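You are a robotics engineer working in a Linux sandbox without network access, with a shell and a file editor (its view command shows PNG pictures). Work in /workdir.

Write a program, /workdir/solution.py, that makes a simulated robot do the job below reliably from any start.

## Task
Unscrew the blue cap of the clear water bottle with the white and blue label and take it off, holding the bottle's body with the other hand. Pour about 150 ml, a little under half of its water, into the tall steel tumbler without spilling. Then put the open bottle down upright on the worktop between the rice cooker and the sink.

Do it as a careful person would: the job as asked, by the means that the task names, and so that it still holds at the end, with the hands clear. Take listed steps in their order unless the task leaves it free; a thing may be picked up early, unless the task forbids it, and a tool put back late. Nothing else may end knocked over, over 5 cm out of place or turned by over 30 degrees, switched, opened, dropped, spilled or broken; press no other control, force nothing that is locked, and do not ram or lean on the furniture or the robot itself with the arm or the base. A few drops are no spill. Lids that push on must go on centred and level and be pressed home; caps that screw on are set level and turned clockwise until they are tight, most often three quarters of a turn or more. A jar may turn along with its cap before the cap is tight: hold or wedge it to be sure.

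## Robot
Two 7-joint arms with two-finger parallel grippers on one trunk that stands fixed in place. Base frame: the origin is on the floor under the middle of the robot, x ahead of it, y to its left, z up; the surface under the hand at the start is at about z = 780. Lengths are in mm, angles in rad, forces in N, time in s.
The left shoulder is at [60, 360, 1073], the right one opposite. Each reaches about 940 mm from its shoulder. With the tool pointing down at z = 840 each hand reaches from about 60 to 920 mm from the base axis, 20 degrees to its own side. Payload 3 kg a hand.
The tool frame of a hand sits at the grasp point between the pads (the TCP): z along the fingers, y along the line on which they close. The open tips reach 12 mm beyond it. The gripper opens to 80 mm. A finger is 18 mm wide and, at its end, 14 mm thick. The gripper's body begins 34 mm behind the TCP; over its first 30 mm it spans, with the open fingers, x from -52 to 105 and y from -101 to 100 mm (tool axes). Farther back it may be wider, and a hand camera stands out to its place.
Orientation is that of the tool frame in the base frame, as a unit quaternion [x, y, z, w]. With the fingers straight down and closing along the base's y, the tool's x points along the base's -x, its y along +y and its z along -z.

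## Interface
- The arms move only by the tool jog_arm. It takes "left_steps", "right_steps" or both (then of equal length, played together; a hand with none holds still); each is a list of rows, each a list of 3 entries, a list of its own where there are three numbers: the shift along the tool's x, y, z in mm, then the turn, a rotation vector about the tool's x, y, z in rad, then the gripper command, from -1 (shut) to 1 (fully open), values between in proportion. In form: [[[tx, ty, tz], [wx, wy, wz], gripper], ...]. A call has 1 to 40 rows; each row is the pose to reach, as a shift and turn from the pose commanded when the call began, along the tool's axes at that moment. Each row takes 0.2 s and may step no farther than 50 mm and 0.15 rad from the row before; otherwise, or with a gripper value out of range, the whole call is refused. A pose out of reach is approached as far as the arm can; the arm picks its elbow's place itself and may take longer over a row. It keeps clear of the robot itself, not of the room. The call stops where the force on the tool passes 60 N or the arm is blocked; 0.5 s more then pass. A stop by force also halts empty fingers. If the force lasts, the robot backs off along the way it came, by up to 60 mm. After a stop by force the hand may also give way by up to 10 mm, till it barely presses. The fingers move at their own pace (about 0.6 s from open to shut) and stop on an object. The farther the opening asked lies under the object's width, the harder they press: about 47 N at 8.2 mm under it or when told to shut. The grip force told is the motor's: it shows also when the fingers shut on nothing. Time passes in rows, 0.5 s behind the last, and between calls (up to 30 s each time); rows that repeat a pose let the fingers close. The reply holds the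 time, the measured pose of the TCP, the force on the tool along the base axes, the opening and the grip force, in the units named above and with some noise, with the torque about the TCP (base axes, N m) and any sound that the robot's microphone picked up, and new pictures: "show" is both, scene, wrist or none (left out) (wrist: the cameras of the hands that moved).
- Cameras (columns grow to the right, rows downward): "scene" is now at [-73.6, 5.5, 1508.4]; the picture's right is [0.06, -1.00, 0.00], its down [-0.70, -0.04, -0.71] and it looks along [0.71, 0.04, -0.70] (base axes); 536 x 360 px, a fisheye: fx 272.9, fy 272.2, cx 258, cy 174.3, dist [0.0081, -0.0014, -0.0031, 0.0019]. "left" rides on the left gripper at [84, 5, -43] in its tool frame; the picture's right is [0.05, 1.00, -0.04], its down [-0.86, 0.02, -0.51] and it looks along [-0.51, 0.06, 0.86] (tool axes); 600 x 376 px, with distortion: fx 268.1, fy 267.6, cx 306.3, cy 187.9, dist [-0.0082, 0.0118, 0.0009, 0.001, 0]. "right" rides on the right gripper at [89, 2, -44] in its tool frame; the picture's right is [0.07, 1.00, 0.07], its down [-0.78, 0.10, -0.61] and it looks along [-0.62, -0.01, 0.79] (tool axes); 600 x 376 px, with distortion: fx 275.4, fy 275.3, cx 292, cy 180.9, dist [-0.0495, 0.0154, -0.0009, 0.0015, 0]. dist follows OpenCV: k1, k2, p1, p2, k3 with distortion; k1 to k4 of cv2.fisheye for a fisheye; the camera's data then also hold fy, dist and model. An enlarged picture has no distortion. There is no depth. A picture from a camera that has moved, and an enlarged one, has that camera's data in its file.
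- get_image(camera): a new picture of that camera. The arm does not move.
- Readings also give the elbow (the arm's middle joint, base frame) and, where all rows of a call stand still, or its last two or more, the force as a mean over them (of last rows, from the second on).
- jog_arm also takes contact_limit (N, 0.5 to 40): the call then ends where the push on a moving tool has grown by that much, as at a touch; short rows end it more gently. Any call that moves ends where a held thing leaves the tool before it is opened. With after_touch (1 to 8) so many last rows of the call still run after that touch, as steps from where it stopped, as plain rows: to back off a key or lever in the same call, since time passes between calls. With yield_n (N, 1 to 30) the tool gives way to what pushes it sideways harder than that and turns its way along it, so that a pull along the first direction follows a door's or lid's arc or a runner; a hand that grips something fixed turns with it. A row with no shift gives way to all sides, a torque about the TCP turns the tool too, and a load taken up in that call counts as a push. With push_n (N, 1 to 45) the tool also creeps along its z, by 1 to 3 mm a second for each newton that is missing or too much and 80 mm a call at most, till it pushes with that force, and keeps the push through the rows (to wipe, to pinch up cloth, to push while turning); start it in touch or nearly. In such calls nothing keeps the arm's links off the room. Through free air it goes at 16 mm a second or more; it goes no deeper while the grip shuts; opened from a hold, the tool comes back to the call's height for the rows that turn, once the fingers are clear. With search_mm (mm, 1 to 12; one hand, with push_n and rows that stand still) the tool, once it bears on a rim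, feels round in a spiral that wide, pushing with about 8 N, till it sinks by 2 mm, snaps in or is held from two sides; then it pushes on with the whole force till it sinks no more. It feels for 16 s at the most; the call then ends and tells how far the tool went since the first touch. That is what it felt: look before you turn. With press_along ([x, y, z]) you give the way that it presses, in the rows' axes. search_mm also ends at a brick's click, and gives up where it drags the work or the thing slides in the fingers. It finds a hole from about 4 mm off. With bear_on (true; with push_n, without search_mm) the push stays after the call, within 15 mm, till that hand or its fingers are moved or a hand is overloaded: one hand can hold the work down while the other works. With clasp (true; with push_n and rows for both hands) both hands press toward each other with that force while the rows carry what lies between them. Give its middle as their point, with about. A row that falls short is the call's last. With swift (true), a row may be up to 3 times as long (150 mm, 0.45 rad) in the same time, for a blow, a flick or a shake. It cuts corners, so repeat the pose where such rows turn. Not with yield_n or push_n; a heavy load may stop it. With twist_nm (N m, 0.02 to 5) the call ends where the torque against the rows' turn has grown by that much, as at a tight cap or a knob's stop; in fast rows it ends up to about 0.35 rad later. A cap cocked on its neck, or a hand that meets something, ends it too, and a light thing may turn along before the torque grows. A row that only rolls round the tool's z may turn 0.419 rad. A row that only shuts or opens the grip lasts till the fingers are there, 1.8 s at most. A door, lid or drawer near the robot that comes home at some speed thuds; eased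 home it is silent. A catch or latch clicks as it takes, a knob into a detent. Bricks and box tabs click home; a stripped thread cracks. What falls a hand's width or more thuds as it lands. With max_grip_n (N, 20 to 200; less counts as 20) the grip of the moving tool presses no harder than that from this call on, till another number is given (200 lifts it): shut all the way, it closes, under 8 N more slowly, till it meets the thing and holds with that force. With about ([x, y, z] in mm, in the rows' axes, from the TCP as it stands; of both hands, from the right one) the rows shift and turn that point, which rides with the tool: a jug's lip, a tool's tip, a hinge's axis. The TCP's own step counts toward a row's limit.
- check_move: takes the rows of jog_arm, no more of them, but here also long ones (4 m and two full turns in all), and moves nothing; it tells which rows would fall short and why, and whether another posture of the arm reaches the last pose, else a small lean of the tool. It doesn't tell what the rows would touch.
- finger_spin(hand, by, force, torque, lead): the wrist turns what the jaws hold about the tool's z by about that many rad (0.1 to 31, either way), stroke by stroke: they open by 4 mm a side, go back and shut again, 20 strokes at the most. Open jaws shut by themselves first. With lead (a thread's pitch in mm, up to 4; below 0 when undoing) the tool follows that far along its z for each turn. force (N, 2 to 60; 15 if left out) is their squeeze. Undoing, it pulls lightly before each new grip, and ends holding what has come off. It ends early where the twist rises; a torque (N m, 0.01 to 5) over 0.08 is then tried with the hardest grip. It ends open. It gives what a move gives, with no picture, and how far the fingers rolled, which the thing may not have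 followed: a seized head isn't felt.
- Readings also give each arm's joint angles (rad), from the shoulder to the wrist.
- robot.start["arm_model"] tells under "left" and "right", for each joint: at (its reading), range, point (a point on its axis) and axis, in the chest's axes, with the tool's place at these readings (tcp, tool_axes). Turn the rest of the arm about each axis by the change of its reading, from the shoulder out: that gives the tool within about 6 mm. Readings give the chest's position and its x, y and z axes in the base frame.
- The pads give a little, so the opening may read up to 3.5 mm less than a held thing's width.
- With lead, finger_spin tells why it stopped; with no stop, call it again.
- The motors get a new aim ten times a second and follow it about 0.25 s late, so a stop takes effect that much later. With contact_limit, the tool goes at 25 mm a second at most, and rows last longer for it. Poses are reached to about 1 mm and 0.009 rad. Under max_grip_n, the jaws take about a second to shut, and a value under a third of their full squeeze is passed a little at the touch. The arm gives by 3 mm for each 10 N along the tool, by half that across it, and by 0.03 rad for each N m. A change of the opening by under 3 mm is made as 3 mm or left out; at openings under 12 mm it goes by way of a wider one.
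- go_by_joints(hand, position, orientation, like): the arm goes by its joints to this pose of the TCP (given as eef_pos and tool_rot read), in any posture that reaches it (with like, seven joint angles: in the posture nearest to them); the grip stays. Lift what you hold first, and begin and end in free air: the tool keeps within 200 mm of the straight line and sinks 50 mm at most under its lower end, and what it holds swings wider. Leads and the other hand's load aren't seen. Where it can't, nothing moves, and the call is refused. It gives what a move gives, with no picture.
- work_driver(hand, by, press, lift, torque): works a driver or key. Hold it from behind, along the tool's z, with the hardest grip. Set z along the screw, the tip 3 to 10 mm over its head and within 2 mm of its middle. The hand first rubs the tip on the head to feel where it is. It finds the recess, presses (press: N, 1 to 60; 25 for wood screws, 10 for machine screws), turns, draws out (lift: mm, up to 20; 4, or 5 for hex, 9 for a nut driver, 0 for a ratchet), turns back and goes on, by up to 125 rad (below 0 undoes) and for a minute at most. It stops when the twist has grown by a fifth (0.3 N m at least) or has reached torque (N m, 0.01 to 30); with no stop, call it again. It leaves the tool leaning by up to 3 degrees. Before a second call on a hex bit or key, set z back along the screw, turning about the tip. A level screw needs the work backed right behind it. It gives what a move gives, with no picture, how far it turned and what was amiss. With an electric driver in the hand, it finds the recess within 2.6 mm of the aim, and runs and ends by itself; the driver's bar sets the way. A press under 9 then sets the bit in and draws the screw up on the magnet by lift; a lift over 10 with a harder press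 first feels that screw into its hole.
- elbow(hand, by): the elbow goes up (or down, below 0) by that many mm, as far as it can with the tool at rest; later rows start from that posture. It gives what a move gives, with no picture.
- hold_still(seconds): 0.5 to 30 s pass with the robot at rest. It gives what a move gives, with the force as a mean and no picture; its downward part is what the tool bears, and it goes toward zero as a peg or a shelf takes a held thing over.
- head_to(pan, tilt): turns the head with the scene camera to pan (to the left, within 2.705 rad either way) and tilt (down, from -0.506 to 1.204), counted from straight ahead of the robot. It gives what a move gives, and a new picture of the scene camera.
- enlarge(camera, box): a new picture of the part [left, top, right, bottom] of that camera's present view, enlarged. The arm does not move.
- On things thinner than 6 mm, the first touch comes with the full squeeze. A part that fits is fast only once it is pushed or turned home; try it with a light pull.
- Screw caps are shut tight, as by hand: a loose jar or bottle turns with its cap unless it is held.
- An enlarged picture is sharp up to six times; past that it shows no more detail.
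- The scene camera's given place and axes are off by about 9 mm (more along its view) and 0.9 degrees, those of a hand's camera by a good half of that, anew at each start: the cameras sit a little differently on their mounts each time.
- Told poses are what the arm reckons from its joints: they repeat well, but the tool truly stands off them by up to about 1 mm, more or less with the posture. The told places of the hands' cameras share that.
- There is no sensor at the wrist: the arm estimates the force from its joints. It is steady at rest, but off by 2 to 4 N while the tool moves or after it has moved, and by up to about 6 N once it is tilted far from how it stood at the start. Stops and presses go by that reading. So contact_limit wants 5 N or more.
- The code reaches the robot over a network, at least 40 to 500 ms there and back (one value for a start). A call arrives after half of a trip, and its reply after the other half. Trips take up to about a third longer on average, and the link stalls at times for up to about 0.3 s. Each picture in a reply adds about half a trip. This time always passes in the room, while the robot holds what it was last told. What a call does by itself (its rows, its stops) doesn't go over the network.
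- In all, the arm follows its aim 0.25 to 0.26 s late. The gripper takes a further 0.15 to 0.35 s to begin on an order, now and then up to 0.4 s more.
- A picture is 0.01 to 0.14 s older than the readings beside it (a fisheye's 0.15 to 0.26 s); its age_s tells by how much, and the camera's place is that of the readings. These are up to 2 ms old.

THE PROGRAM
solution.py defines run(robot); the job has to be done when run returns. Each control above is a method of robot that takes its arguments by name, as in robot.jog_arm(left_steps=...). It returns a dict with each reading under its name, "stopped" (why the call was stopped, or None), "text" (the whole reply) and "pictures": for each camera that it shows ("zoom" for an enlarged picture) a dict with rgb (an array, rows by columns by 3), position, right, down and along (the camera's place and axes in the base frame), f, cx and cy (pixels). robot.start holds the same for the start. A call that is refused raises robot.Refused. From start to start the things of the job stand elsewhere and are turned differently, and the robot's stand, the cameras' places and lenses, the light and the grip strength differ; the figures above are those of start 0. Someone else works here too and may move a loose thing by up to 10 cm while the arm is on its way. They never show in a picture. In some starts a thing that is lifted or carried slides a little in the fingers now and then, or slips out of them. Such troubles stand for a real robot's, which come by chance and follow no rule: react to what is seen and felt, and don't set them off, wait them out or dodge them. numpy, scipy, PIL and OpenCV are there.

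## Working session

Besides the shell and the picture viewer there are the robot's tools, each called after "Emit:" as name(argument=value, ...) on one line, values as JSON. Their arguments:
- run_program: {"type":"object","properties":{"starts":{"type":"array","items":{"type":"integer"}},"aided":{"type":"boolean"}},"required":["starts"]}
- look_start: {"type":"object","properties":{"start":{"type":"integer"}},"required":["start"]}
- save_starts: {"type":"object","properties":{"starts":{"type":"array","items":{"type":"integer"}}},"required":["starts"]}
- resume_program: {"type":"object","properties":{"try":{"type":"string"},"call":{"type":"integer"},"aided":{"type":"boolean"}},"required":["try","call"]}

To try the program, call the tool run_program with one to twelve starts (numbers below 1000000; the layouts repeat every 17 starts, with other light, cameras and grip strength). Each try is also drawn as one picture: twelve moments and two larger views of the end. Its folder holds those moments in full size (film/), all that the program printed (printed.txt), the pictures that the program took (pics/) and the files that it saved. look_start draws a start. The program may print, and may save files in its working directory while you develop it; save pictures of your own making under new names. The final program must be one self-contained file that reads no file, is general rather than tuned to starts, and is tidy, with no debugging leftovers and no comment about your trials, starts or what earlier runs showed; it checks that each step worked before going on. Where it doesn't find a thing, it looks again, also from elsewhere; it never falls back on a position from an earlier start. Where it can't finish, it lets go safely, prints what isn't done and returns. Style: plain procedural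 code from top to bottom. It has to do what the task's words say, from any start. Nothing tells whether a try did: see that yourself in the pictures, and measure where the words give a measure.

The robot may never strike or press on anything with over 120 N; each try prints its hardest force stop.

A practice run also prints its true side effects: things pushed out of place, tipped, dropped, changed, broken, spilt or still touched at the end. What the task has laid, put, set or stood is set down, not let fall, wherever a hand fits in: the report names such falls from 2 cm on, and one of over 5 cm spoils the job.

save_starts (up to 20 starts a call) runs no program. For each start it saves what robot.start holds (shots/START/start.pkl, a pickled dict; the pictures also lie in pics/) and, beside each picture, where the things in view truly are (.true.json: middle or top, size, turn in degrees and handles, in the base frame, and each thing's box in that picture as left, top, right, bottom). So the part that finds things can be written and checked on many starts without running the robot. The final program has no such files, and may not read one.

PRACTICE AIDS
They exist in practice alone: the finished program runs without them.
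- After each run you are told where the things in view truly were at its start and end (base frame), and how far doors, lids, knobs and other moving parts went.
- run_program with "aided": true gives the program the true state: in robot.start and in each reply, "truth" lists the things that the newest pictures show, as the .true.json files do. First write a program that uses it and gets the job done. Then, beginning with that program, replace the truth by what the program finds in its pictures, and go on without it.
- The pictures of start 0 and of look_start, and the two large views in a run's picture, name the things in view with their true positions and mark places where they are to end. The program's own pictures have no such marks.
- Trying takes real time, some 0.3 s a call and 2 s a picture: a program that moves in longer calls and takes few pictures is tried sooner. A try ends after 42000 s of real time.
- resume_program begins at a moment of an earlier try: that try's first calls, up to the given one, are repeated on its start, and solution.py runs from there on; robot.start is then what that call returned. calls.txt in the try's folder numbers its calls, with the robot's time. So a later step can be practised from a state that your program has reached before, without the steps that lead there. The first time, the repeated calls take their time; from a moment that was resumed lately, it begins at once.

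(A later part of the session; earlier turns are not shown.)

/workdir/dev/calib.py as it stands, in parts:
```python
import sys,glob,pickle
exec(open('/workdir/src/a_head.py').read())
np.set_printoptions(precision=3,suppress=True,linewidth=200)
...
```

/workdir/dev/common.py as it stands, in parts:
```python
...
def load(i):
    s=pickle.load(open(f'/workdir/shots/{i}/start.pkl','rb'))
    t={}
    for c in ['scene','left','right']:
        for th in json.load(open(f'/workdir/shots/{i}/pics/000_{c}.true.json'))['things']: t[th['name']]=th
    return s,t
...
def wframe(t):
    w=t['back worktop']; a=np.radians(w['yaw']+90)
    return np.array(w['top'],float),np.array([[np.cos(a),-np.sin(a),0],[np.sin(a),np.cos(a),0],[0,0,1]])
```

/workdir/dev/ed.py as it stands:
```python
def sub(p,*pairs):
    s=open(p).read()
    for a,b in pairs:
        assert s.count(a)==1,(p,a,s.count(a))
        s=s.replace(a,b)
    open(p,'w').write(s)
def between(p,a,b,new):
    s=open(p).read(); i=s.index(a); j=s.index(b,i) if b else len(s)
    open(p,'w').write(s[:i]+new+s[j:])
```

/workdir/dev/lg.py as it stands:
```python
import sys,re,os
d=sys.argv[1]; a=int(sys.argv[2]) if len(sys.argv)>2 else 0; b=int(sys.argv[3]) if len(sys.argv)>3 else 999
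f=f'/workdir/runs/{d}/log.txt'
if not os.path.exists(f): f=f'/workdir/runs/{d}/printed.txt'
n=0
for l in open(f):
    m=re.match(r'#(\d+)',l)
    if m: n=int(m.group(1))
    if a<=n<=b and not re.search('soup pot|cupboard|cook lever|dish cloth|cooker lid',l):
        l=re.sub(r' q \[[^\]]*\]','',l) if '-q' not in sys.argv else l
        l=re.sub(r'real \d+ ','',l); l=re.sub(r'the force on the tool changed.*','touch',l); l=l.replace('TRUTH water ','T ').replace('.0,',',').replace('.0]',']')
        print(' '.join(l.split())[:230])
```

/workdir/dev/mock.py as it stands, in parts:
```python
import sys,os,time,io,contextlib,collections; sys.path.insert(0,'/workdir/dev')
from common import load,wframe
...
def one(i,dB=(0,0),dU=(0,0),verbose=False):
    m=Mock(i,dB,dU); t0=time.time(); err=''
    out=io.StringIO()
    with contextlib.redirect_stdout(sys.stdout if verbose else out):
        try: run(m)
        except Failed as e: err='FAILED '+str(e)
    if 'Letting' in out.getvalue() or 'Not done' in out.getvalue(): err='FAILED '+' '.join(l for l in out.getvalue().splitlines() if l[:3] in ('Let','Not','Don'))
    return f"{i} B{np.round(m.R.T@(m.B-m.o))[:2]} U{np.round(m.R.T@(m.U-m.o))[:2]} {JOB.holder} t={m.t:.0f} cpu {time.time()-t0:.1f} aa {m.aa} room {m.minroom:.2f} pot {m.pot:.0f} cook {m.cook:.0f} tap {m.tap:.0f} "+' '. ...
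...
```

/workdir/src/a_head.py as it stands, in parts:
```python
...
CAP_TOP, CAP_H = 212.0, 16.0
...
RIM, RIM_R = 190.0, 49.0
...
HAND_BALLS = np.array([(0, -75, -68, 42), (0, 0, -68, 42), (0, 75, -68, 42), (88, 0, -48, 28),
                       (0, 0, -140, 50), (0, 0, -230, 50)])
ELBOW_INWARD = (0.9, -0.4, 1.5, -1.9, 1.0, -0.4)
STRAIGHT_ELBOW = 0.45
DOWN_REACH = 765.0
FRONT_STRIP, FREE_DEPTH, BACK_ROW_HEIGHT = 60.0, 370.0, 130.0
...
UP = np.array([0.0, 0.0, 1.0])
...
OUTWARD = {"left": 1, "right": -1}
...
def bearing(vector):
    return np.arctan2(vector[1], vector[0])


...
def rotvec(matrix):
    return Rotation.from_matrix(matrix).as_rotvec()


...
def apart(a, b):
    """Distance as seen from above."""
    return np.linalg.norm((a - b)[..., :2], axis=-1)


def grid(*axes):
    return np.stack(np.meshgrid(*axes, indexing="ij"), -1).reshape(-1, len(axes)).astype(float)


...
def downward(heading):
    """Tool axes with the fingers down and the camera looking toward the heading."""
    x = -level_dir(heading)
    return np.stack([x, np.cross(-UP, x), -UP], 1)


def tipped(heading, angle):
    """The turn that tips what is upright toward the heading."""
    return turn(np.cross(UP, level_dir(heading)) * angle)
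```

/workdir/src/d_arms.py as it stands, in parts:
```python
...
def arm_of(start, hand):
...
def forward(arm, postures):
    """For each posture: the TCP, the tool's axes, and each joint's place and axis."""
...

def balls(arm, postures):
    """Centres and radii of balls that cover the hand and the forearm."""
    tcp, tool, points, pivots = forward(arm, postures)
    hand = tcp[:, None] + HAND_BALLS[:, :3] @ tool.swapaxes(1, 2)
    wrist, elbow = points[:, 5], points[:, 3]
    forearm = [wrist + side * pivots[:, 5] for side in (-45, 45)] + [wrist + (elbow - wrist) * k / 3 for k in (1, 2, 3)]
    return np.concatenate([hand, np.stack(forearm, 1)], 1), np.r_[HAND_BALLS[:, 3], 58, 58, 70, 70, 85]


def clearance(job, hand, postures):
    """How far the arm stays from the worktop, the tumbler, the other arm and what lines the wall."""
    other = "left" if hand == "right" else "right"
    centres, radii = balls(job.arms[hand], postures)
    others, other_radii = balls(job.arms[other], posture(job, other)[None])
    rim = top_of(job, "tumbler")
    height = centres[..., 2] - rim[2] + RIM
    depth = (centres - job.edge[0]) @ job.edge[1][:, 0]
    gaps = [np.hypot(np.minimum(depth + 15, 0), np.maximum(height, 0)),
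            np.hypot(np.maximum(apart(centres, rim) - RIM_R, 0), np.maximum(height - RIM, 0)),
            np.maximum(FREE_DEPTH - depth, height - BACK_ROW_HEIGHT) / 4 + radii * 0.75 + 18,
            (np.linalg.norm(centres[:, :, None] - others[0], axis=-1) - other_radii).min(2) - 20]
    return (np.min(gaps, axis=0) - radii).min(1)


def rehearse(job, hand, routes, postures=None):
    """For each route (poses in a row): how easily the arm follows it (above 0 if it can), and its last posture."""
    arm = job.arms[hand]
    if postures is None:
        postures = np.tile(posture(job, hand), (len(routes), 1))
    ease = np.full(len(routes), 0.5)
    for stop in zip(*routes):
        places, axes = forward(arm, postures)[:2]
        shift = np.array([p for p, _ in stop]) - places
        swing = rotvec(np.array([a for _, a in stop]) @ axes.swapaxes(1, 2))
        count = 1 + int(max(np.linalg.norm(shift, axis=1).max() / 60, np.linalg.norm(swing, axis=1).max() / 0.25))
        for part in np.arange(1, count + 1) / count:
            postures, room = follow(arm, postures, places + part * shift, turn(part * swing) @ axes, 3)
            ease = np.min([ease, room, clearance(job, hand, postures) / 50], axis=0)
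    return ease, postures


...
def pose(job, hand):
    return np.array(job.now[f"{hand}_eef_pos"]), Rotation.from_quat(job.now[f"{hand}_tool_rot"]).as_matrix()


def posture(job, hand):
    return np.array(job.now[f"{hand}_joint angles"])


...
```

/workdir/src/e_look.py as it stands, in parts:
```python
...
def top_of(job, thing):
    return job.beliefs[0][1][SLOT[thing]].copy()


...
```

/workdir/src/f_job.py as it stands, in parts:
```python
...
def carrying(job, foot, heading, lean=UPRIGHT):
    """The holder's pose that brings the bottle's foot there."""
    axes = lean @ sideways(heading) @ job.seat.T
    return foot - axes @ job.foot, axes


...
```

```bash
cd /workdir && cat > /tmp/e2.py <<'EOF'
import sys; sys.path.insert(0,'/workdir/dev')
from ed import sub,between
between('/workdir/src/d_arms.py','def balls(','def rehearse(','''def balls(arm, postures):
    """Centres and radii of balls that cover the hand and the forearm."""
    tcp, tool, points, pivots = forward(arm, postures)
    wrist, elbow = points[:, 5], points[:, 3]
    upward = pivots[:, 4] * np.sign(((elbow - wrist) * pivots[:, 4]).sum(1, keepdims=True))
    hand = tcp[:, None] + HAND_BALLS[:, :3] @ tool.swapaxes(1, 2)
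    forearm = wrist[:, None] + FOREARM_BALLS[:, :2] @ np.stack([upward, pivots[:, 5]], 1)
    return np.hstack([hand, forearm, elbow[:, None]]), np.r_[HAND_BALLS[:, 3], FOREARM_BALLS[:, 2], ELBOW_R]


def arm_gap(job, postures):
    """How far the two arms stay from each other in these postures, given by hand."""
    (left, radii), (right, _) = (balls(job.arms[hand], postures[hand]) for hand in OUTWARD)
    return (np.linalg.norm(left[:, :, None] - right[:, None], axis=-1) - radii - radii[:, None]).min((1, 2))


def clearance(job, hand, postures):
    """How far the arm stays from the worktop, the tumbler, what lines the wall and the other arm."""
    centres, radii = balls(job.arms[hand], postures)
    rim = top_of(job, "tumbler")
    height = centres[..., 2] - rim[2] + RIM
    depth = (centres - job.edge[0]) @ job.edge[1][:, 0]
    gaps = [np.hypot(np.minimum(depth + 15, 0), np.maximum(height, 0)),
            np.hypot(np.maximum(apart(centres, rim) - RIM_R, 0), np.maximum(height - RIM, 0)),
            np.maximum(FREE_DEPTH - depth, height - BACK_ROW_HEIGHT) / 4 + radii * 0.75 + 18]
    both = {each: postures if each == hand else posture(job, each)[None] for each in OUTWARD}
    return np.minimum((np.min(gaps, axis=0) - radii).min(1), arm_gap(job, both) - 20)


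''')
sub('/workdir/src/a_head.py',('''ELBOW_INWARD =''','''# And a forearm: (from the wrist along it, along the wrist's hinge, radius).
FOREARM_BALLS = np.array([(0, -25, 58), (0, 75, 55), (80, 70, 50), (170, 30, 60), (250, 0, 60), (330, 0, 62)])
ELBOW_R = 100.0
ELBOW_INWARD ='''))
EOF
python3 /tmp/e2.py; python3 dev/mock.py | cut -c1-330
cat > /tmp/t.py <<'EOF'
import sys; sys.path.insert(0,'/workdir/dev')
sys.argv=['x']
src=open('/workdir/dev/mock.py').read().split("if __name__")[0]
exec(src)
class Stop(BaseException): pass
def present(job):
    hand, shoulder = job.holder, job.arms[job.helper].points[0]
    place, axes = pose(job, hand)
    start = place + axes @ job.foot
    depth = (start - job.edge[0]) @ job.edge[1][:, 0]
    def stance(part, aside, outward):
        foot = start + part * job.edge[1] @ [FRONT_STRIP - depth, -OUTWARD[hand] * aside, 0]
        heading = bearing(foot - job.arms[hand].points[0]) + OUTWARD[hand] * outward
        return foot, heading, tipped(bearing(shoulder - foot), max(apart(shoulder, foot) - DOWN_REACH, 0) / 400)
    def route(*way):
        foot, heading, lean = stance(*way)
        return [(place + 30 * UP, axes), carrying(job, foot + 30 * UP, heading), carrying(job, foot, heading, lean)]
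    options = grid([1], [0, 50,100,150, 200, 280], np.arange(0., 1.1, 0.15))
    e,q=rehearse(job,hand,[route(*o) for o in options])
    def hr(*o):
        foot,_,lean=stance(*o); return [(foot+(CAP_TOP+k)*lean@UP, lean@downward(bearing(foot-shoulder))) for k in (75,0)]
    e2,q2=rehearse(job,job.helper,[hr(*o) for o in options])
    g=arm_gap(job,{hand:q,job.helper:q2})
    gs=[]
    for x in np.arange(-3.5,2,.4):
        q3=q2.copy(); q3[:,6]=x; gs.append(arm_gap(job,{hand:q,job.helper:q3}))
    for o,a,b,c in zip(options,e,g,np.min(gs,0)): print(o,'ease %.2f gap %.0f %.0f lean %.2f'%(a,b,c,np.linalg.norm(rotvec(stance(*o)[2]))))
    raise Stop
try: one(1,verbose=True)
except Stop: pass
EOF
python3 /tmp/t.py
```

```text
0 B[  -3. -277.] U[ 123. -178.] right t=128 cpu 1.0 aa (44, 44) room 0.27 pot 226 cook 189 tap 229 watch:0.50 swing:0.50[0.75, 0.5] grip:0.50 bring:0.50[0.75, 0.0, 0.75] set:0.50[0.43, 0.0, -1.2] watch:0.50 pour:0.42[0.75, 1.25] stand:0.50[150.0, 0.5, 0.6] 
1 B[ -46. -310.] U[ 255. -116.] left t=133 cpu 1.3 aa (-58, 74) room 0.25 pot 159 cook 379 tap 214 watch:0.50 swing:0.50[1.05, 0.5] grip:0.50 bring:0.47[1.0, 200.0, 0.45] set:-1.00[0.71, 0.0, 0.0] watch:-0.90 pour:0.40[1.2, 1.25] set:0.35[-0.09, 0.3, 0.0] stand:0.36[230.0, 0.5, 0.9] 
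2 B[ -23. -284.] U[ 91. -65.] right t=128 cpu 1.0 aa (43, 44) room 0.27 pot 240 cook 313 tap 199 watch:0.50 swing:0.50[0.75, 0.5] grip:0.50 bring:0.50[1.0, 0.0, 0.6] set:0.44[0.39, 0.0, 0.0] watch:0.50 pour:0.42[0.75, 1.25] stand:0.50[110.0, 0.5, 0.6] 
3 B[ -41. -321.] U[  92. -167.] left t=121 cpu 0.9 aa (32, 71) room 0.25 pot 262 cook 335 tap 159 watch:0.50 swing:0.50[0.75, 0.5] grip:0.50 set:0.24[-0.25, 0.0, -0.6] watch:0.50 pour:0.42[0.75, 1.25] stand:0.50[150.0, 0.5, 0.6] 
4 B[ -47. -315.] U[ 142. -224.] left t=121 cpu 1.1 aa (43, 37) room 0.25 pot 259 cook 349 tap 116 watch:0.50 swing:0.50[0.75, 0.5] grip:0.50 set:-1.00[0.71, 0.0, 0.0] watch:0.50 pour:0.42[0.75, 1.25] set:0.50[-0.05, 0.0, 0.0] stand:0.50[150.0, 0.5, 0.6] 
5 B[ -29. -270.] U[ 183. -113.] left t=120 cpu 0.9 aa (32, 71) room 0.25 pot 198 cook 346 tap 130 watch:0.50 swing:0.50[0.75, 0.5] grip:0.50 set:0.23[-0.25, 0.0, -1.2] watch:0.50 pour:0.42[0.75, 1.25] stand:0.50[150.0, 0.5, 0.6] 
6 B[ -48. -291.] U[ 225. -130.] left t=121 cpu 1.1 aa (43, 37) room 0.25 pot 177 cook 344 tap 145 watch:0.50 swing:0.50[0.75, 0.5] grip:0.50 set:-1.00[0.71, 0.0, 0.0] watch:0.50 pour:0.42[0.75, 1.25] set:0.50[0.03, 0.0, 0.0] stand:0.50[150.0, 0.5, 0.6] 
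7 B[ -10. -290.] U[209. -91.] left t=121 cpu 1.1 aa (43, 37) room 0.25 pot 167 cook 338 tap 120 watch:0.50 swing:0.50[0.75, 0.5] grip:0.50 set:-1.00[0.71, 0.0, 0.0] watch:0.50 pour:0.42[0.75, 1.25] set:0.50[0.07, 0.0, 0.0] stand:0.50[110.0, 0.5, 0.6] 
8 B[ -28. -301.] U[  98. -126.] left t=122 cpu 1.1 aa (42, 96) room 0.25 pot 217 cook 275 tap 141 watch:0.50 swing:0.50[0.75, 0.5] grip:0.50 set:-1.00[0.71, 0.0, 0.0] watch:0.50 pour:0.42[0.75, 1.25] set:0.44[0.11, 0.0, 0.0] stand:0.43[150.0, 0.6, 0.6] 
9 B[ -25. -298.] U[ 227. -216.] left t=121 cpu 1.1 aa (43, 37) room 0.25 pot 232 cook 352 tap 95 watch:0.50 swing:0.50[0.75, 0.5] grip:0.50 set:-1.00[0.71, 0.0, 0.0] watch:0.50 pour:0.42[0.75, 1.25] set:0.50[-0.05, 0.0, 0.0] stand:0.50[150.0, 0.5, 0.6] 
10 B[ -55. -282.] U[ 60. -87.] left t=123 cpu 0.9 aa (43, 37) room 0.25 pot 261 cook 336 tap 91 watch:0.50 swing:0.50[0.75, 0.5] grip:0.50 set:0.50[-0.25, 0.0, 0.0] watch:0.50 pour:0.42[0.9, 1.25] stand:0.47[150.0, 0.5, 0.6] 
11 B[ -69. -277.] U[263. -63.] left t=122 cpu 0.9 aa (40, 71) room 0.25 pot 115 cook 315 tap 122 watch:0.50 swing:0.50[0.75, 0.5] grip:0.50 set:0.40[-0.25, 0.0, 0.0] watch:0.50 pour:0.42[0.75, 1.25] stand:0.50[190.0, 0.5, 0.6] 
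12 B[ -30. -302.] U[131. -45.] left t=123 cpu 1.1 aa (43, 37) room 0.24 pot 176 cook 217 tap 133 watch:0.50 swing:0.50[0.75, 0.5] grip:0.50 set:-1.00[0.71, 0.0, 0.0] watch:0.50 pour:0.42[0.75, 1.25] set:0.50[0.15, 0.0, 0.0] stand:0.47[150.0, 0.7, 0.6] 
13 B[ -48. -308.] U[ 157. -162.] left t=121 cpu 1.1 aa (43, 36) room 0.25 pot 237 cook 343 tap 151 watch:0.50 swing:0.50[0.75, 0.5] grip:0.50 set:-1.00[0.71, 0.0, 0.0] watch:0.50 pour:0.42[0.75, 1.25] set:0.50[0.03, 0.0, 0.0] stand:0.50[150.0, 0.5, 0.6] 
14 B[ -86. -284.] U[ 129. -166.] left t=122 cpu 0.9 aa (43, 37) room 0.25 pot 226 cook 325 tap 118 watch:0.50 swing:0.50[0.75, 0.5] grip:0.50 set:0.50[-0.25, 0.0, 0.0] watch:0.50 pour:0.42[0.75, 1.25] stand:0.50[190.0, 0.5, 0.6] 
15 B[  14. -287.] U[132. -62.] left t=122 cpu 1.1 aa (43, 37) room 0.25 pot 196 cook 279 tap 81 watch:0.50 swing:0.50[0.75, 0.5] grip:0.50 set:-1.00[0.71, 0.0, 0.0] watch:0.50 pour:0.42[0.75, 1.25] set:0.50[0.11, 0.0, 0.0] stand:0.50[150.0, 0.6, 0.6] 
16 B[ -37. -300.] U[235. -69.] left t=121 cpu 0.9 aa (30, 70) room 0.25 pot 131 cook 306 tap 101 watch:0.50 swing:0.50[0.75, 0.5] grip:0.50 set:0.21[-0.25, 0.0, 0.0] watch:0.50 pour:0.42[0.75, 1.25] stand:0.50[150.0, 0.5, 0.6] 
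   choose watch [  0.4 110. ] ease 0.50 best 0.50
   swing_in [1.05 0.5 ] 0.5 0.5 [ 0.56  0.59 -0.33  2.37 -1.55  1.39 -0.21]
   choose grip the bottle [0.] ease 0.50 best 0.50
   held [-80.    0.    2.5] squint [ 0.  0. -0.] level 130.0 ml 361
[1. 0. 0.] ease -1.24 gap -73 -73 lean 0.27
[1.   0.   0.15] ease 0.07 gap -64 -64 lean 0.27
[1.  0.  0.3] ease 0.11 gap -63 -63 lean 0.27
[1.   0.   0.45] ease 0.17 gap -59 -59 lean 0.27
[1.  0.  0.6] ease 0.23 gap -63 -63 lean 0.27
[1.   0.   0.75] ease 0.26 gap -67 -67 lean 0.27
[1.  0.  0.9] ease 0.31 gap -70 -70 lean 0.27
[1.   0.   1.05] ease 0.34 gap -73 -73 lean 0.27
[ 1. 50.  0.] ease -1.57 gap -76 -76 lean 0.23
[ 1.   50.    0.15] ease 0.11 gap -80 -80 lean 0.23
[ 1.  50.   0.3] ease 0.19 gap -84 -84 lean 0.23
[ 1.   50.    0.45] ease 0.24 gap -78 -78 lean 0.23
[ 1.  50.   0.6] ease 0.31 gap -70 -70 lean 0.23
[ 1.   50.    0.75] ease 0.33 gap -66 -66 lean 0.23
[ 1.  50.   0.9] ease 0.36 gap -69 -69 lean 0.23
[ 1.   50.    1.05] ease 0.40 gap -69 -69 lean 0.23
[  1. 100.   0.] ease -1.78 gap -64 -64 lean 0.20
[  1.   100.     0.15] ease 0.08 gap -68 -68 lean 0.20
[  1.  100.    0.3] ease 0.29 gap -74 -74 lean 0.20
[  1.   100.     0.45] ease 0.34 gap -74 -74 lean 0.20
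[  1.  100.    0.6] ease 0.40 gap -71 -71 lean 0.20
[  1.   100.     0.75] ease 0.40 gap -68 -68 lean 0.20
[  1.  100.    0.9] ease 0.41 gap -66 -66 lean 0.20
[  1.   100.     1.05] ease 0.45 gap -71 -71 lean 0.20
[  1. 150.   0.] ease -1.92 gap -44 -44 lean 0.18
[  1.   150.     0.15] ease 0.06 gap -46 -46 lean 0.18
[  1.  150.    0.3] ease 0.28 gap -52 -52 lean 0.18
[  1.   150.     0.45] ease 0.44 gap -55 -55 lean 0.18
[  1.  150.    0.6] ease 0.50 gap -56 -56 lean 0.18
[  1.   150.     0.75] ease 0.46 gap -57 -57 lean 0.18
[  1.  150.    0.9] ease 0.45 gap -58 -58 lean 0.18
[  1.   150.     1.05] ease 0.48 gap -61 -61 lean 0.18
[  1. 200.   0.] ease -2.01 gap -25 -25 lean 0.17
[  1.   200.     0.15] ease 0.04 gap -24 -24 lean 0.17
[  1.  200.    0.3] ease 0.25 gap -30 -30 lean 0.17
[  1.   200.     0.45] ease 0.47 gap -34 -34 lean 0.17
[  1.  200.    0.6] ease 0.50 gap -37 -37 lean 0.17
[  1.   200.     0.75] ease 0.50 gap -39 -39 lean 0.17
[  1.  200.    0.9] ease 0.49 gap -42 -42 lean 0.17
[  1.   200.     1.05] ease 0.50 gap -46 -46 lean 0.17
[  1. 280.   0.] ease -2.09 gap 6 6 lean 0.16
[  1.   280.     0.15] ease 0.02 gap 4 4 lean 0.16
[  1.  280.    0.3] ease 0.23 gap -3 -3 lean 0.16
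[  1.   280.     0.45] ease 0.44 gap -8 -8 lean 0.16
[  1.  280.    0.6] ease 0.50 gap -11 -11 lean 0.16
[  1.   280.     0.75] ease 0.50 gap -13 -13 lean 0.16
[  1.  280.    0.9] ease 0.50 gap -13 -13 lean 0.16
[  1.   280.     1.05] ease 0.50 gap -16 -16 lean 0.16
```

```bash
cd /workdir && cat > dev/gaps.py <<'EOF'
import sys,glob; sys.path.insert(0,'/workdir/dev')
from common import *
exec(''.join(open(f'/workdir/src/{n}.py').read() for n in 'a_head b_vision c_water d_arms'.split()))
import re
for d in sorted(sum([glob.glob(f'/workdir/runs/{a}_*') for a in sys.argv[1:]],[])):
    i=int(d.split('start')[1]); s,t=load(i%17)
    arms={h:arm_of(s,h) for h in OUTWARD}; q={h:np.array([s[h+'_joint angles']]) for h in OUTWARD}; out=[]
    for m in re.finditer(r'#(\d+) (\w+) (left|right) .*? q \[(.*?)\]',open(d+'/log.txt').read()):
        q[m[3]]=np.array([[float(x) for x in m[4].split()]])
        (a,r),(b,_)=[balls(arms[h],q[h]) for h in OUTWARD]
        g=np.linalg.norm(a[0][:,None]-b[0],axis=-1)-r-r[:,None]
        out.append((int(g.min()),int(m[1]),m[2][:4],[int(x) for x in np.unravel_index(g.argmin(),g.shape)]))
    print(d[14:],i%17,sorted(out)[:5])
EOF
python3 dev/gaps.py 012 013 015
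```

```text
Traceback (most recent call last):
  File "/workdir/dev/gaps.py", line 8, in <module>
    for m in re.finditer(r'#(\d+) (\w+) (left|right) .*? q \[(.*?)\]',open(d+'/log.txt').read()):
                                                                      ~~~~^^^^^^^^^^^^^^
FileNotFoundError: [Errno 2] No such file or directory: '/workdir/runs/012_start102/log.txt'
```

```bash
cd /workdir && sed -i "s#open(d+'/log.txt')#open((glob.glob(d+'/log.txt')+[d+'/printed.txt'])[0])#" dev/gaps.py && python3 dev/gaps.py 012 013 015; grep -l leant runs/*/printed.txt runs/*/log.txt
```

```text
012_start102 0 [(42, 63, 'jog_', [1, 0]), (46, 57, 'jog_', [3, 3]), (48, 58, 'fing', [2, 3]), (49, 62, 'jog_', [1, 0]), (50, 61, 'jog_', [0, 0])]
012_start103 1 [(-8, 62, 'jog_', [11, 8]), (-7, 53, 'jog_', [11, 8]), (-6, 56, 'jog_', [11, 8]), (0, 59, 'jog_', [10, 7]), (0, 60, 'fing', [10, 7])]
012_start104 2 [(96, 25, 'jog_', [0, 7]), (97, 21, 'jog_', [0, 7]), (98, 16, 'jog_', [0, 7]), (162, 31, 'go_b', [0, 0]), (245, 40, 'jog_', [0, 6])]
012_start106 4 [(10, 63, 'jog_', [7, 7]), (10, 64, 'jog_', [7, 7]), (16, 62, 'jog_', [7, 7]), (50, 58, 'jog_', [3, 3]), (61, 59, 'fing', [3, 0])]
012_start107 5 [(1, 61, 'jog_', [7, 7]), (1, 62, 'jog_', [7, 7]), (1, 63, 'jog_', [7, 7]), (48, 64, 'jog_', [7, 2]), (49, 57, 'jog_', [3, 3])]
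012_start108 6 [(2, 60, 'jog_', [7, 7]), (2, 61, 'jog_', [7, 7]), (7, 59, 'jog_', [7, 7]), (50, 55, 'jog_', [3, 3]), (61, 56, 'fing', [3, 1])]
012_start109 7 [(10, 59, 'jog_', [7, 7]), (10, 60, 'jog_', [7, 7]), (13, 58, 'jog_', [7, 7]), (49, 54, 'jog_', [3, 3]), (57, 55, 'fing', [3, 1])]
012_start110 8 [(3, 59, 'jog_', [7, 7]), (3, 60, 'jog_', [7, 7]), (3, 61, 'jog_', [7, 7]), (49, 55, 'jog_', [3, 1]), (61, 56, 'fing', [3, 1])]
013_start103 1 [(-10, 87, 'jog_', [11, 8]), (-8, 90, 'jog_', [11, 8]), (-3, 96, 'jog_', [11, 8]), (0, 93, 'jog_', [10, 7]), (3, 94, 'fing', [10, 7])]
013_start104 2 [(49, 92, 'jog_', [3, 3]), (49, 96, 'jog_', [0, 0]), (52, 97, 'jog_', [0, 0]), (52, 98, 'jog_', [0, 0]), (62, 93, 'fing', [1, 3])]
013_start111 9 [(16, 61, 'jog_', [7, 7]), (16, 62, 'jog_', [7, 7]), (18, 60, 'jog_', [7, 7]), (44, 63, 'jog_', [7, 2]), (52, 56, 'jog_', [3, 3])]
015_start111 9 [(0, 61, 'jog_', [7, 7]), (0, 62, 'jog_', [7, 7]), (0, 63, 'jog_', [7, 7]), (0, 64, 'jog_', [7, 7]), (4, 60, 'jog_', [7, 7])]
015_start112 10 [(-3, 61, 'jog_', [7, 7]), (-3, 62, 'jog_', [7, 7]), (-2, 63, 'jog_', [7, 7]), (-2, 64, 'jog_', [7, 7]), (0, 60, 'jog_', [7, 7])]
015_start113 11 [(-9, 63, 'jog_', [7, 7]), (-7, 60, 'jog_', [7, 7]), (-7, 61, 'jog_', [7, 7]), (-5, 59, 'jog_', [7, 7]), (-5, 62, 'jog_', [7, 7])]
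015_start114 12 [(1, 60, 'jog_', [7, 7]), (1, 61, 'jog_', [7, 7]), (6, 63, 'jog_', [7, 7]), (7, 62, 'jog_', [7, 7]), (10, 59, 'jog_', [7, 7])]
015_start115 13 [(-2, 61, 'jog_', [7, 7]), (-2, 62, 'jog_', [7, 7]), (-2, 63, 'jog_', [7, 7]), (-1, 64, 'jog_', [7, 7]), (0, 60, 'jog_', [7, 7])]
015_start116 14 [(20, 62, 'jog_', [7, 7]), (20, 63, 'jog_', [7, 7]), (20, 64, 'jog_', [7, 7]), (22, 61, 'jog_', [7, 7]), (27, 65, 'jog_', [7, 7])]
015_start117 15 [(18, 59, 'jog_', [7, 7]), (18, 60, 'jog_', [7, 7]), (19, 58, 'jog_', [7, 7]), (19, 61, 'jog_', [7, 7]), (19, 62, 'jog_', [7, 7])]
015_start118 16 [(9, 59, 'jog_', [7, 7]), (9, 60, 'jog_', [7, 7]), (10, 66, 'jog_', [7, 7]), (10, 71, 'jog_', [7, 7]), (10, 72, 'jog_', [7, 7])]
015_start119 0 [(49, 60, 'jog_', [3, 3]), (53, 61, 'fing', [2, 3]), (54, 65, 'jog_', [1, 0]), (54, 66, 'jog_', [1, 0]), (54, 67, 'jog_', [1, 0])]
015_start120 1 [(-4, 57, 'jog_', [11, 8]), (-4, 60, 'jog_', [11, 8]), (-3, 63, 'jog_', [10, 7]), (-2, 66, 'jog_', [11, 8]), (5, 64, 'fing', [10, 7])]
015_start121 2 [(43, 61, 'jog_', [3, 3]), (45, 62, 'fing', [3, 3]), (46, 66, 'jog_', [0, 0]), (46, 67, 'jog_', [0, 0]), (47, 65, 'jog_', [0, 0])]
015_start122 3 [(2, 61, 'jog_', [7, 7]), (2, 62, 'jog_', [7, 7]), (4, 60, 'jog_', [7, 7]), (4, 63, 'jog_', [7, 7]), (4, 64, 'jog_', [7, 7])]
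runs/015_start120/log.txt
```

```bash
cd /workdir && python3 - <<'EOF'
s=open('/tmp/t.py').read()
s=s.replace('def stance(part, aside, outward):','def stance(part, aside, outward, veer):').replace('tipped(bearing(shoulder - foot), max(apart(shoulder, foot) - DOWN_REACH, 0) / 400)','tipped(bearing(shoulder - foot)+OUTWARD[hand]*veer, max(apart(shoulder, foot) - DOWN_REACH, 0) / 400/np.cos(veer))')
s=s.replace('grid([1], [0, 50,100,150, 200, 280], np.arange(0., 1.1, 0.15))','grid([1], [150, 200,240, 280], [.45,.6,.75],[0,.3,.5,.7])').replace("print(o,'ease","print(o,q2[(options==o).all(1)][0],'ease")
open('/tmp/t.py','w').write(s)
EOF
python3 /tmp/t.py; python3 dev/lg.py 013_start103 94 118 | grep -E "^#.*right|cap" | cut -c1-120; python3 - <<'EOF'
import sys; sys.path.insert(0,'/workdir/dev')
from common import *
for i in list(range(54))+[69,70,86]:
    s,t=load(i); o,R=wframe(t)
    if 'dish cloth' in t: print(i,((np.array(t['dish cloth'].get('centre'))-o)@R).round(), [k for k in t['dish cloth']] if i<3 else '')
    if i%17==1: print('L1',i,o,t['back worktop']['yaw'],t['water bottle']['centre'])
EOF
```

```text
   choose watch [  0.4 110. ] ease 0.50 best 0.50
   swing_in [1.05 0.5 ] 0.5 0.5 [ 0.56  0.59 -0.33  2.37 -1.55  1.39 -0.21]
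   choose grip the bottle [0.] ease 0.50 best 0.50
   held [-80.    0.    2.5] squint [ 0.  0. -0.] level 130.0 ml 361
[  1.   150.     0.45   0.  ] [ 0.92  0.82 -0.02  1.11  0.02  1.03 -0.01] ease 0.44 gap -55 -55 lean 0.18
[  1.   150.     0.45   0.3 ] [ 0.89  0.82 -0.01  1.11  0.08  1.03 -0.06] ease 0.44 gap -38 -38 lean 0.19
[  1.   150.     0.45   0.5 ] [ 0.86  0.83 -0.    1.1   0.13  1.04 -0.1 ] ease 0.44 gap -26 -26 lean 0.21
[  1.   150.     0.45   0.7 ] [ 0.83  0.84  0.01  1.09  0.19  1.05 -0.15] ease 0.44 gap -11 -11 lean 0.24
[  1.  150.    0.6   0. ] [ 0.92  0.82 -0.02  1.11  0.02  1.03 -0.01] ease 0.50 gap -56 -56 lean 0.18
[  1.  150.    0.6   0.3] [ 0.89  0.82 -0.01  1.11  0.08  1.03 -0.06] ease 0.45 gap -42 -42 lean 0.19
[  1.  150.    0.6   0.5] [ 0.86  0.83 -0.    1.1   0.13  1.04 -0.1 ] ease 0.41 gap -31 -31 lean 0.21
[  1.  150.    0.6   0.7] [ 0.83  0.84  0.01  1.09  0.19  1.05 -0.15] ease 0.35 gap -17 -17 lean 0.24
[  1.   150.     0.75   0.  ] [ 0.92  0.82 -0.02  1.11  0.02  1.03 -0.01] ease 0.46 gap -57 -57 lean 0.18
[  1.   150.     0.75   0.3 ] [ 0.89  0.82 -0.01  1.11  0.08  1.03 -0.06] ease 0.40 gap -46 -46 lean 0.19
[  1.   150.     0.75   0.5 ] [ 0.86  0.83 -0.    1.1   0.13  1.04 -0.1 ] ease 0.34 gap -35 -35 lean 0.21
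[  1.   150.     0.75   0.7 ] [ 0.83  0.84  0.01  1.09  0.19  1.05 -0.15] ease 0.28 gap -21 -21 lean 0.24
[  1.   200.     0.45   0.  ] [ 0.88  0.82 -0.04  1.11  0.03  1.05 -0.01] ease 0.47 gap -34 -34 lean 0.17
[  1.   200.     0.45   0.3 ] [ 0.85  0.82 -0.03  1.11  0.09  1.05 -0.06] ease 0.47 gap -21 -21 lean 0.18
[  1.   200.     0.45   0.5 ] [ 0.82  0.82 -0.03  1.1   0.14  1.05 -0.1 ] ease 0.47 gap -10 -10 lean 0.19
[  1.   200.     0.45   0.7 ] [ 0.79  0.83 -0.02  1.09  0.19  1.07 -0.15] ease 0.47 gap 4 4 lean 0.22
[  1.  200.    0.6   0. ] [ 0.88  0.82 -0.04  1.11  0.03  1.05 -0.01] ease 0.50 gap -37 -37 lean 0.17
[  1.  200.    0.6   0.3] [ 0.85  0.82 -0.03  1.11  0.09  1.05 -0.06] ease 0.50 gap -25 -25 lean 0.18
[  1.  200.    0.6   0.5] [ 0.82  0.82 -0.03  1.1   0.14  1.05 -0.1 ] ease 0.46 gap -15 -15 lean 0.19
[  1.  200.    0.6   0.7] [ 0.79  0.83 -0.02  1.09  0.19  1.07 -0.15] ease 0.41 gap -2 -2 lean 0.22
[  1.   200.     0.75   0.  ] [ 0.88  0.82 -0.04  1.11  0.03  1.05 -0.01] ease 0.50 gap -39 -39 lean 0.17
[  1.   200.     0.75   0.3 ] [ 0.85  0.82 -0.03  1.11  0.09  1.05 -0.06] ease 0.45 gap -27 -27 lean 0.18
[  1.   200.     0.75   0.5 ] [ 0.82  0.82 -0.03  1.1   0.14  1.05 -0.1 ] ease 0.40 gap -18 -18 lean 0.19
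[  1.   200.     0.75   0.7 ] [ 0.79  0.83 -0.02  1.09  0.19  1.07 -0.15] ease 0.34 gap -6 -6 lean 0.22
[  1.   240.     0.45   0.  ] [ 0.84  0.82 -0.06  1.11  0.05  1.05 -0.02] ease 0.45 gap -21 -21 lean 0.16
[  1.   240.     0.45   0.3 ] [ 0.81  0.82 -0.05  1.11  0.11  1.06 -0.07] ease 0.45 gap -8 -8 lean 0.17
[  1.   240.     0.45   0.5 ] [ 0.79  0.82 -0.04  1.1   0.15  1.06 -0.1 ] ease 0.45 gap 3 3 lean 0.19
[  1.   240.     0.45   0.7 ] [ 0.76  0.83 -0.04  1.09  0.2   1.07 -0.15] ease 0.45 gap 16 16 lean 0.21
[  1.  240.    0.6   0. ] [ 0.84  0.82 -0.06  1.11  0.05  1.05 -0.02] ease 0.50 gap -24 -24 lean 0.16
[  1.  240.    0.6   0.3] [ 0.81  0.82 -0.05  1.11  0.11  1.06 -0.07] ease 0.50 gap -12 -12 lean 0.17
[  1.  240.    0.6   0.5] [ 0.79  0.82 -0.04  1.1   0.15  1.06 -0.1 ] ease 0.49 gap -2 -2 lean 0.19
[  1.  240.    0.6   0.7] [ 0.76  0.83 -0.04  1.09  0.2   1.07 -0.15] ease 0.45 gap 11 11 lean 0.21
[  1.   240.     0.75   0.  ] [ 0.84  0.82 -0.06  1.11  0.05  1.05 -0.02] ease 0.50 gap -26 -26 lean 0.16
[  1.   240.     0.75   0.3 ] [ 0.81  0.82 -0.05  1.11  0.11  1.06 -0.07] ease 0.48 gap -15 -15 lean 0.17
[  1.   240.     0.75   0.5 ] [ 0.79  0.82 -0.04  1.1   0.15  1.06 -0.1 ] ease 0.43 gap -5 -5 lean 0.19
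[  1.   240.     0.75   0.7 ] [ 0.76  0.83 -0.04  1.09  0.2   1.07 -0.15] ease 0.37 gap 7 7 lean 0.21
[  1.   280.     0.45   0.  ] [ 0.8   0.82 -0.08  1.11  0.07  1.06 -0.03] ease 0.44 gap -8 -8 lean 0.16
[  1.   280.     0.45   0.3 ] [ 0.78  0.82 -0.07  1.11  0.12  1.06 -0.07] ease 0.44 gap 5 5 lean 0.17
[  1.   280.     0.45   0.5 ] [ 0.75  0.82 -0.06  1.1   0.16  1.07 -0.11] ease 0.44 gap 16 16 lean 0.18
[  1.   280.     0.45   0.7 ] [ 0.72  0.83 -0.06  1.09  0.21  1.08 -0.15] ease 0.44 gap 29 29 lean 0.21
[  1.  280.    0.6   0. ] [ 0.8   0.82 -0.08  1.11  0.07  1.06 -0.03] ease 0.50 gap -11 -11 lean 0.16
[  1.  280.    0.6   0.3] [ 0.78  0.82 -0.07  1.11  0.12  1.06 -0.07] ease 0.50 gap 2 2 lean 0.17
[  1.  280.    0.6   0.5] [ 0.75  0.82 -0.06  1.1   0.16  1.07 -0.11] ease 0.50 gap 12 12 lean 0.18
[  1.  280.    0.6   0.7] [ 0.72  0.83 -0.06  1.09  0.21  1.08 -0.15] ease 0.47 gap 25 25 lean 0.21
[  1.   280.     0.75   0.  ] [ 0.8   0.82 -0.08  1.11  0.07  1.06 -0.03] ease 0.50 gap -13 -13 lean 0.16
[  1.   280.     0.75   0.3 ] [ 0.78  0.82 -0.07  1.11  0.12  1.06 -0.07] ease 0.49 gap -1 -1 lean 0.17
[  1.   280.     0.75   0.5 ] [ 0.75  0.82 -0.06  1.1   0.16  1.07 -0.11] ease 0.45 gap 9 9 lean 0.18
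[  1.   280.     0.75   0.7 ] [ 0.72  0.83 -0.06  1.09  0.21  1.08 -0.15] ease 0.39 gap 21 21 lean 0.21
#94 finger_spin right rows 0 t=112.2 [584.9, 236, 997.4] F [0.7, 0.1, -1.2] w 31.6 21.9 ['fingers rolled: -6.999', 'stro
T bottle cap [586, 237, 988] tilt 8 yaw 29.0
#95 jog_arm right rows 6 t=114.1 [577.2, 227.3, 1071.3] F [2.8, -2, -1.4] w 31.6 26.3
T bottle cap [578, 229, 1063] tilt 8 yaw 29.0
#96 jog_arm right rows 10 t=116.8 [576.5, 227.3, 1072.3] F [2.6, -0.4, 0.8] w 31.5 25.2
T bottle cap [577, 228, 1061] tilt 8 yaw -164.0
choose set the cap down [0.71 0. 0. ] ease -1.00 best -1.00
#97 jog_arm right rows 8 t=119.2 [451.1, -4.3, 1176.2] F [3.6, -0.8, 1.2] w 31.4 24.8
T bottle cap [452, 2, 1166] tilt 35 yaw -156.0
T bottle cap [452, 2, 1167] tilt 35 yaw -156.0
choose set the cap down [-0.09 0.3 -1.2 ] ease 0.45 best 0.47
#114 jog_arm right rows 14 t=151.1 [575.3, 289, 805.7] F [1.6, -0.8, 1.3] w 31.4 24.8
T bottle cap [577, 291, 794] tilt 17 yaw -108.0
#115 jog_arm right rows 12 t=153.0 [575.7, 290.8, 797.9] F [2.4, -1.3, 2.2] w 31.4 24.5 ["stopped in row 6 (right hand):
T bottle cap [578, 293, 787] tilt 17 yaw -108.0
#116 jog_arm right rows 8 t=154.5 [576.3, 291.6, 798] F [2.2, -1.8, 1.6] w 31.4 25.4 ["stopped in row 4 (right hand): to
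T bottle cap [578, 294, 787] tilt 17 yaw -108.0
#117 jog_arm right rows 2 t=155.9 [576, 290.5, 798.6] F [2.3, -1.3, 3.6] w 52.4 0.1
T bottle cap [579, 289, 782] tilt 0 yaw -107.0
#118 jog_arm right rows 6 t=158.0 [543, 251.8, 965] F [2.1, -2.5, -1.5] w 52.4 0.1
L1 1 [348. 723. 774.] -46.0 [530.0, 468.0, 878.0]
L1 18 [348. 723. 774.] -46.0 [530.0, 468.0, 878.0]
L1 35 [348. 723. 774.] -46.0 [530.0, 468.0, 878.0]
L1 52 [347. 723. 774.] -46.0 [529.0, 468.0, 878.0]
L1 69 [348. 723. 774.] -46.0 [530.0, 468.0, 878.0]
L1 86 [348. 723. 774.] -46.0 [530.0, 468.0, 878.0]
```

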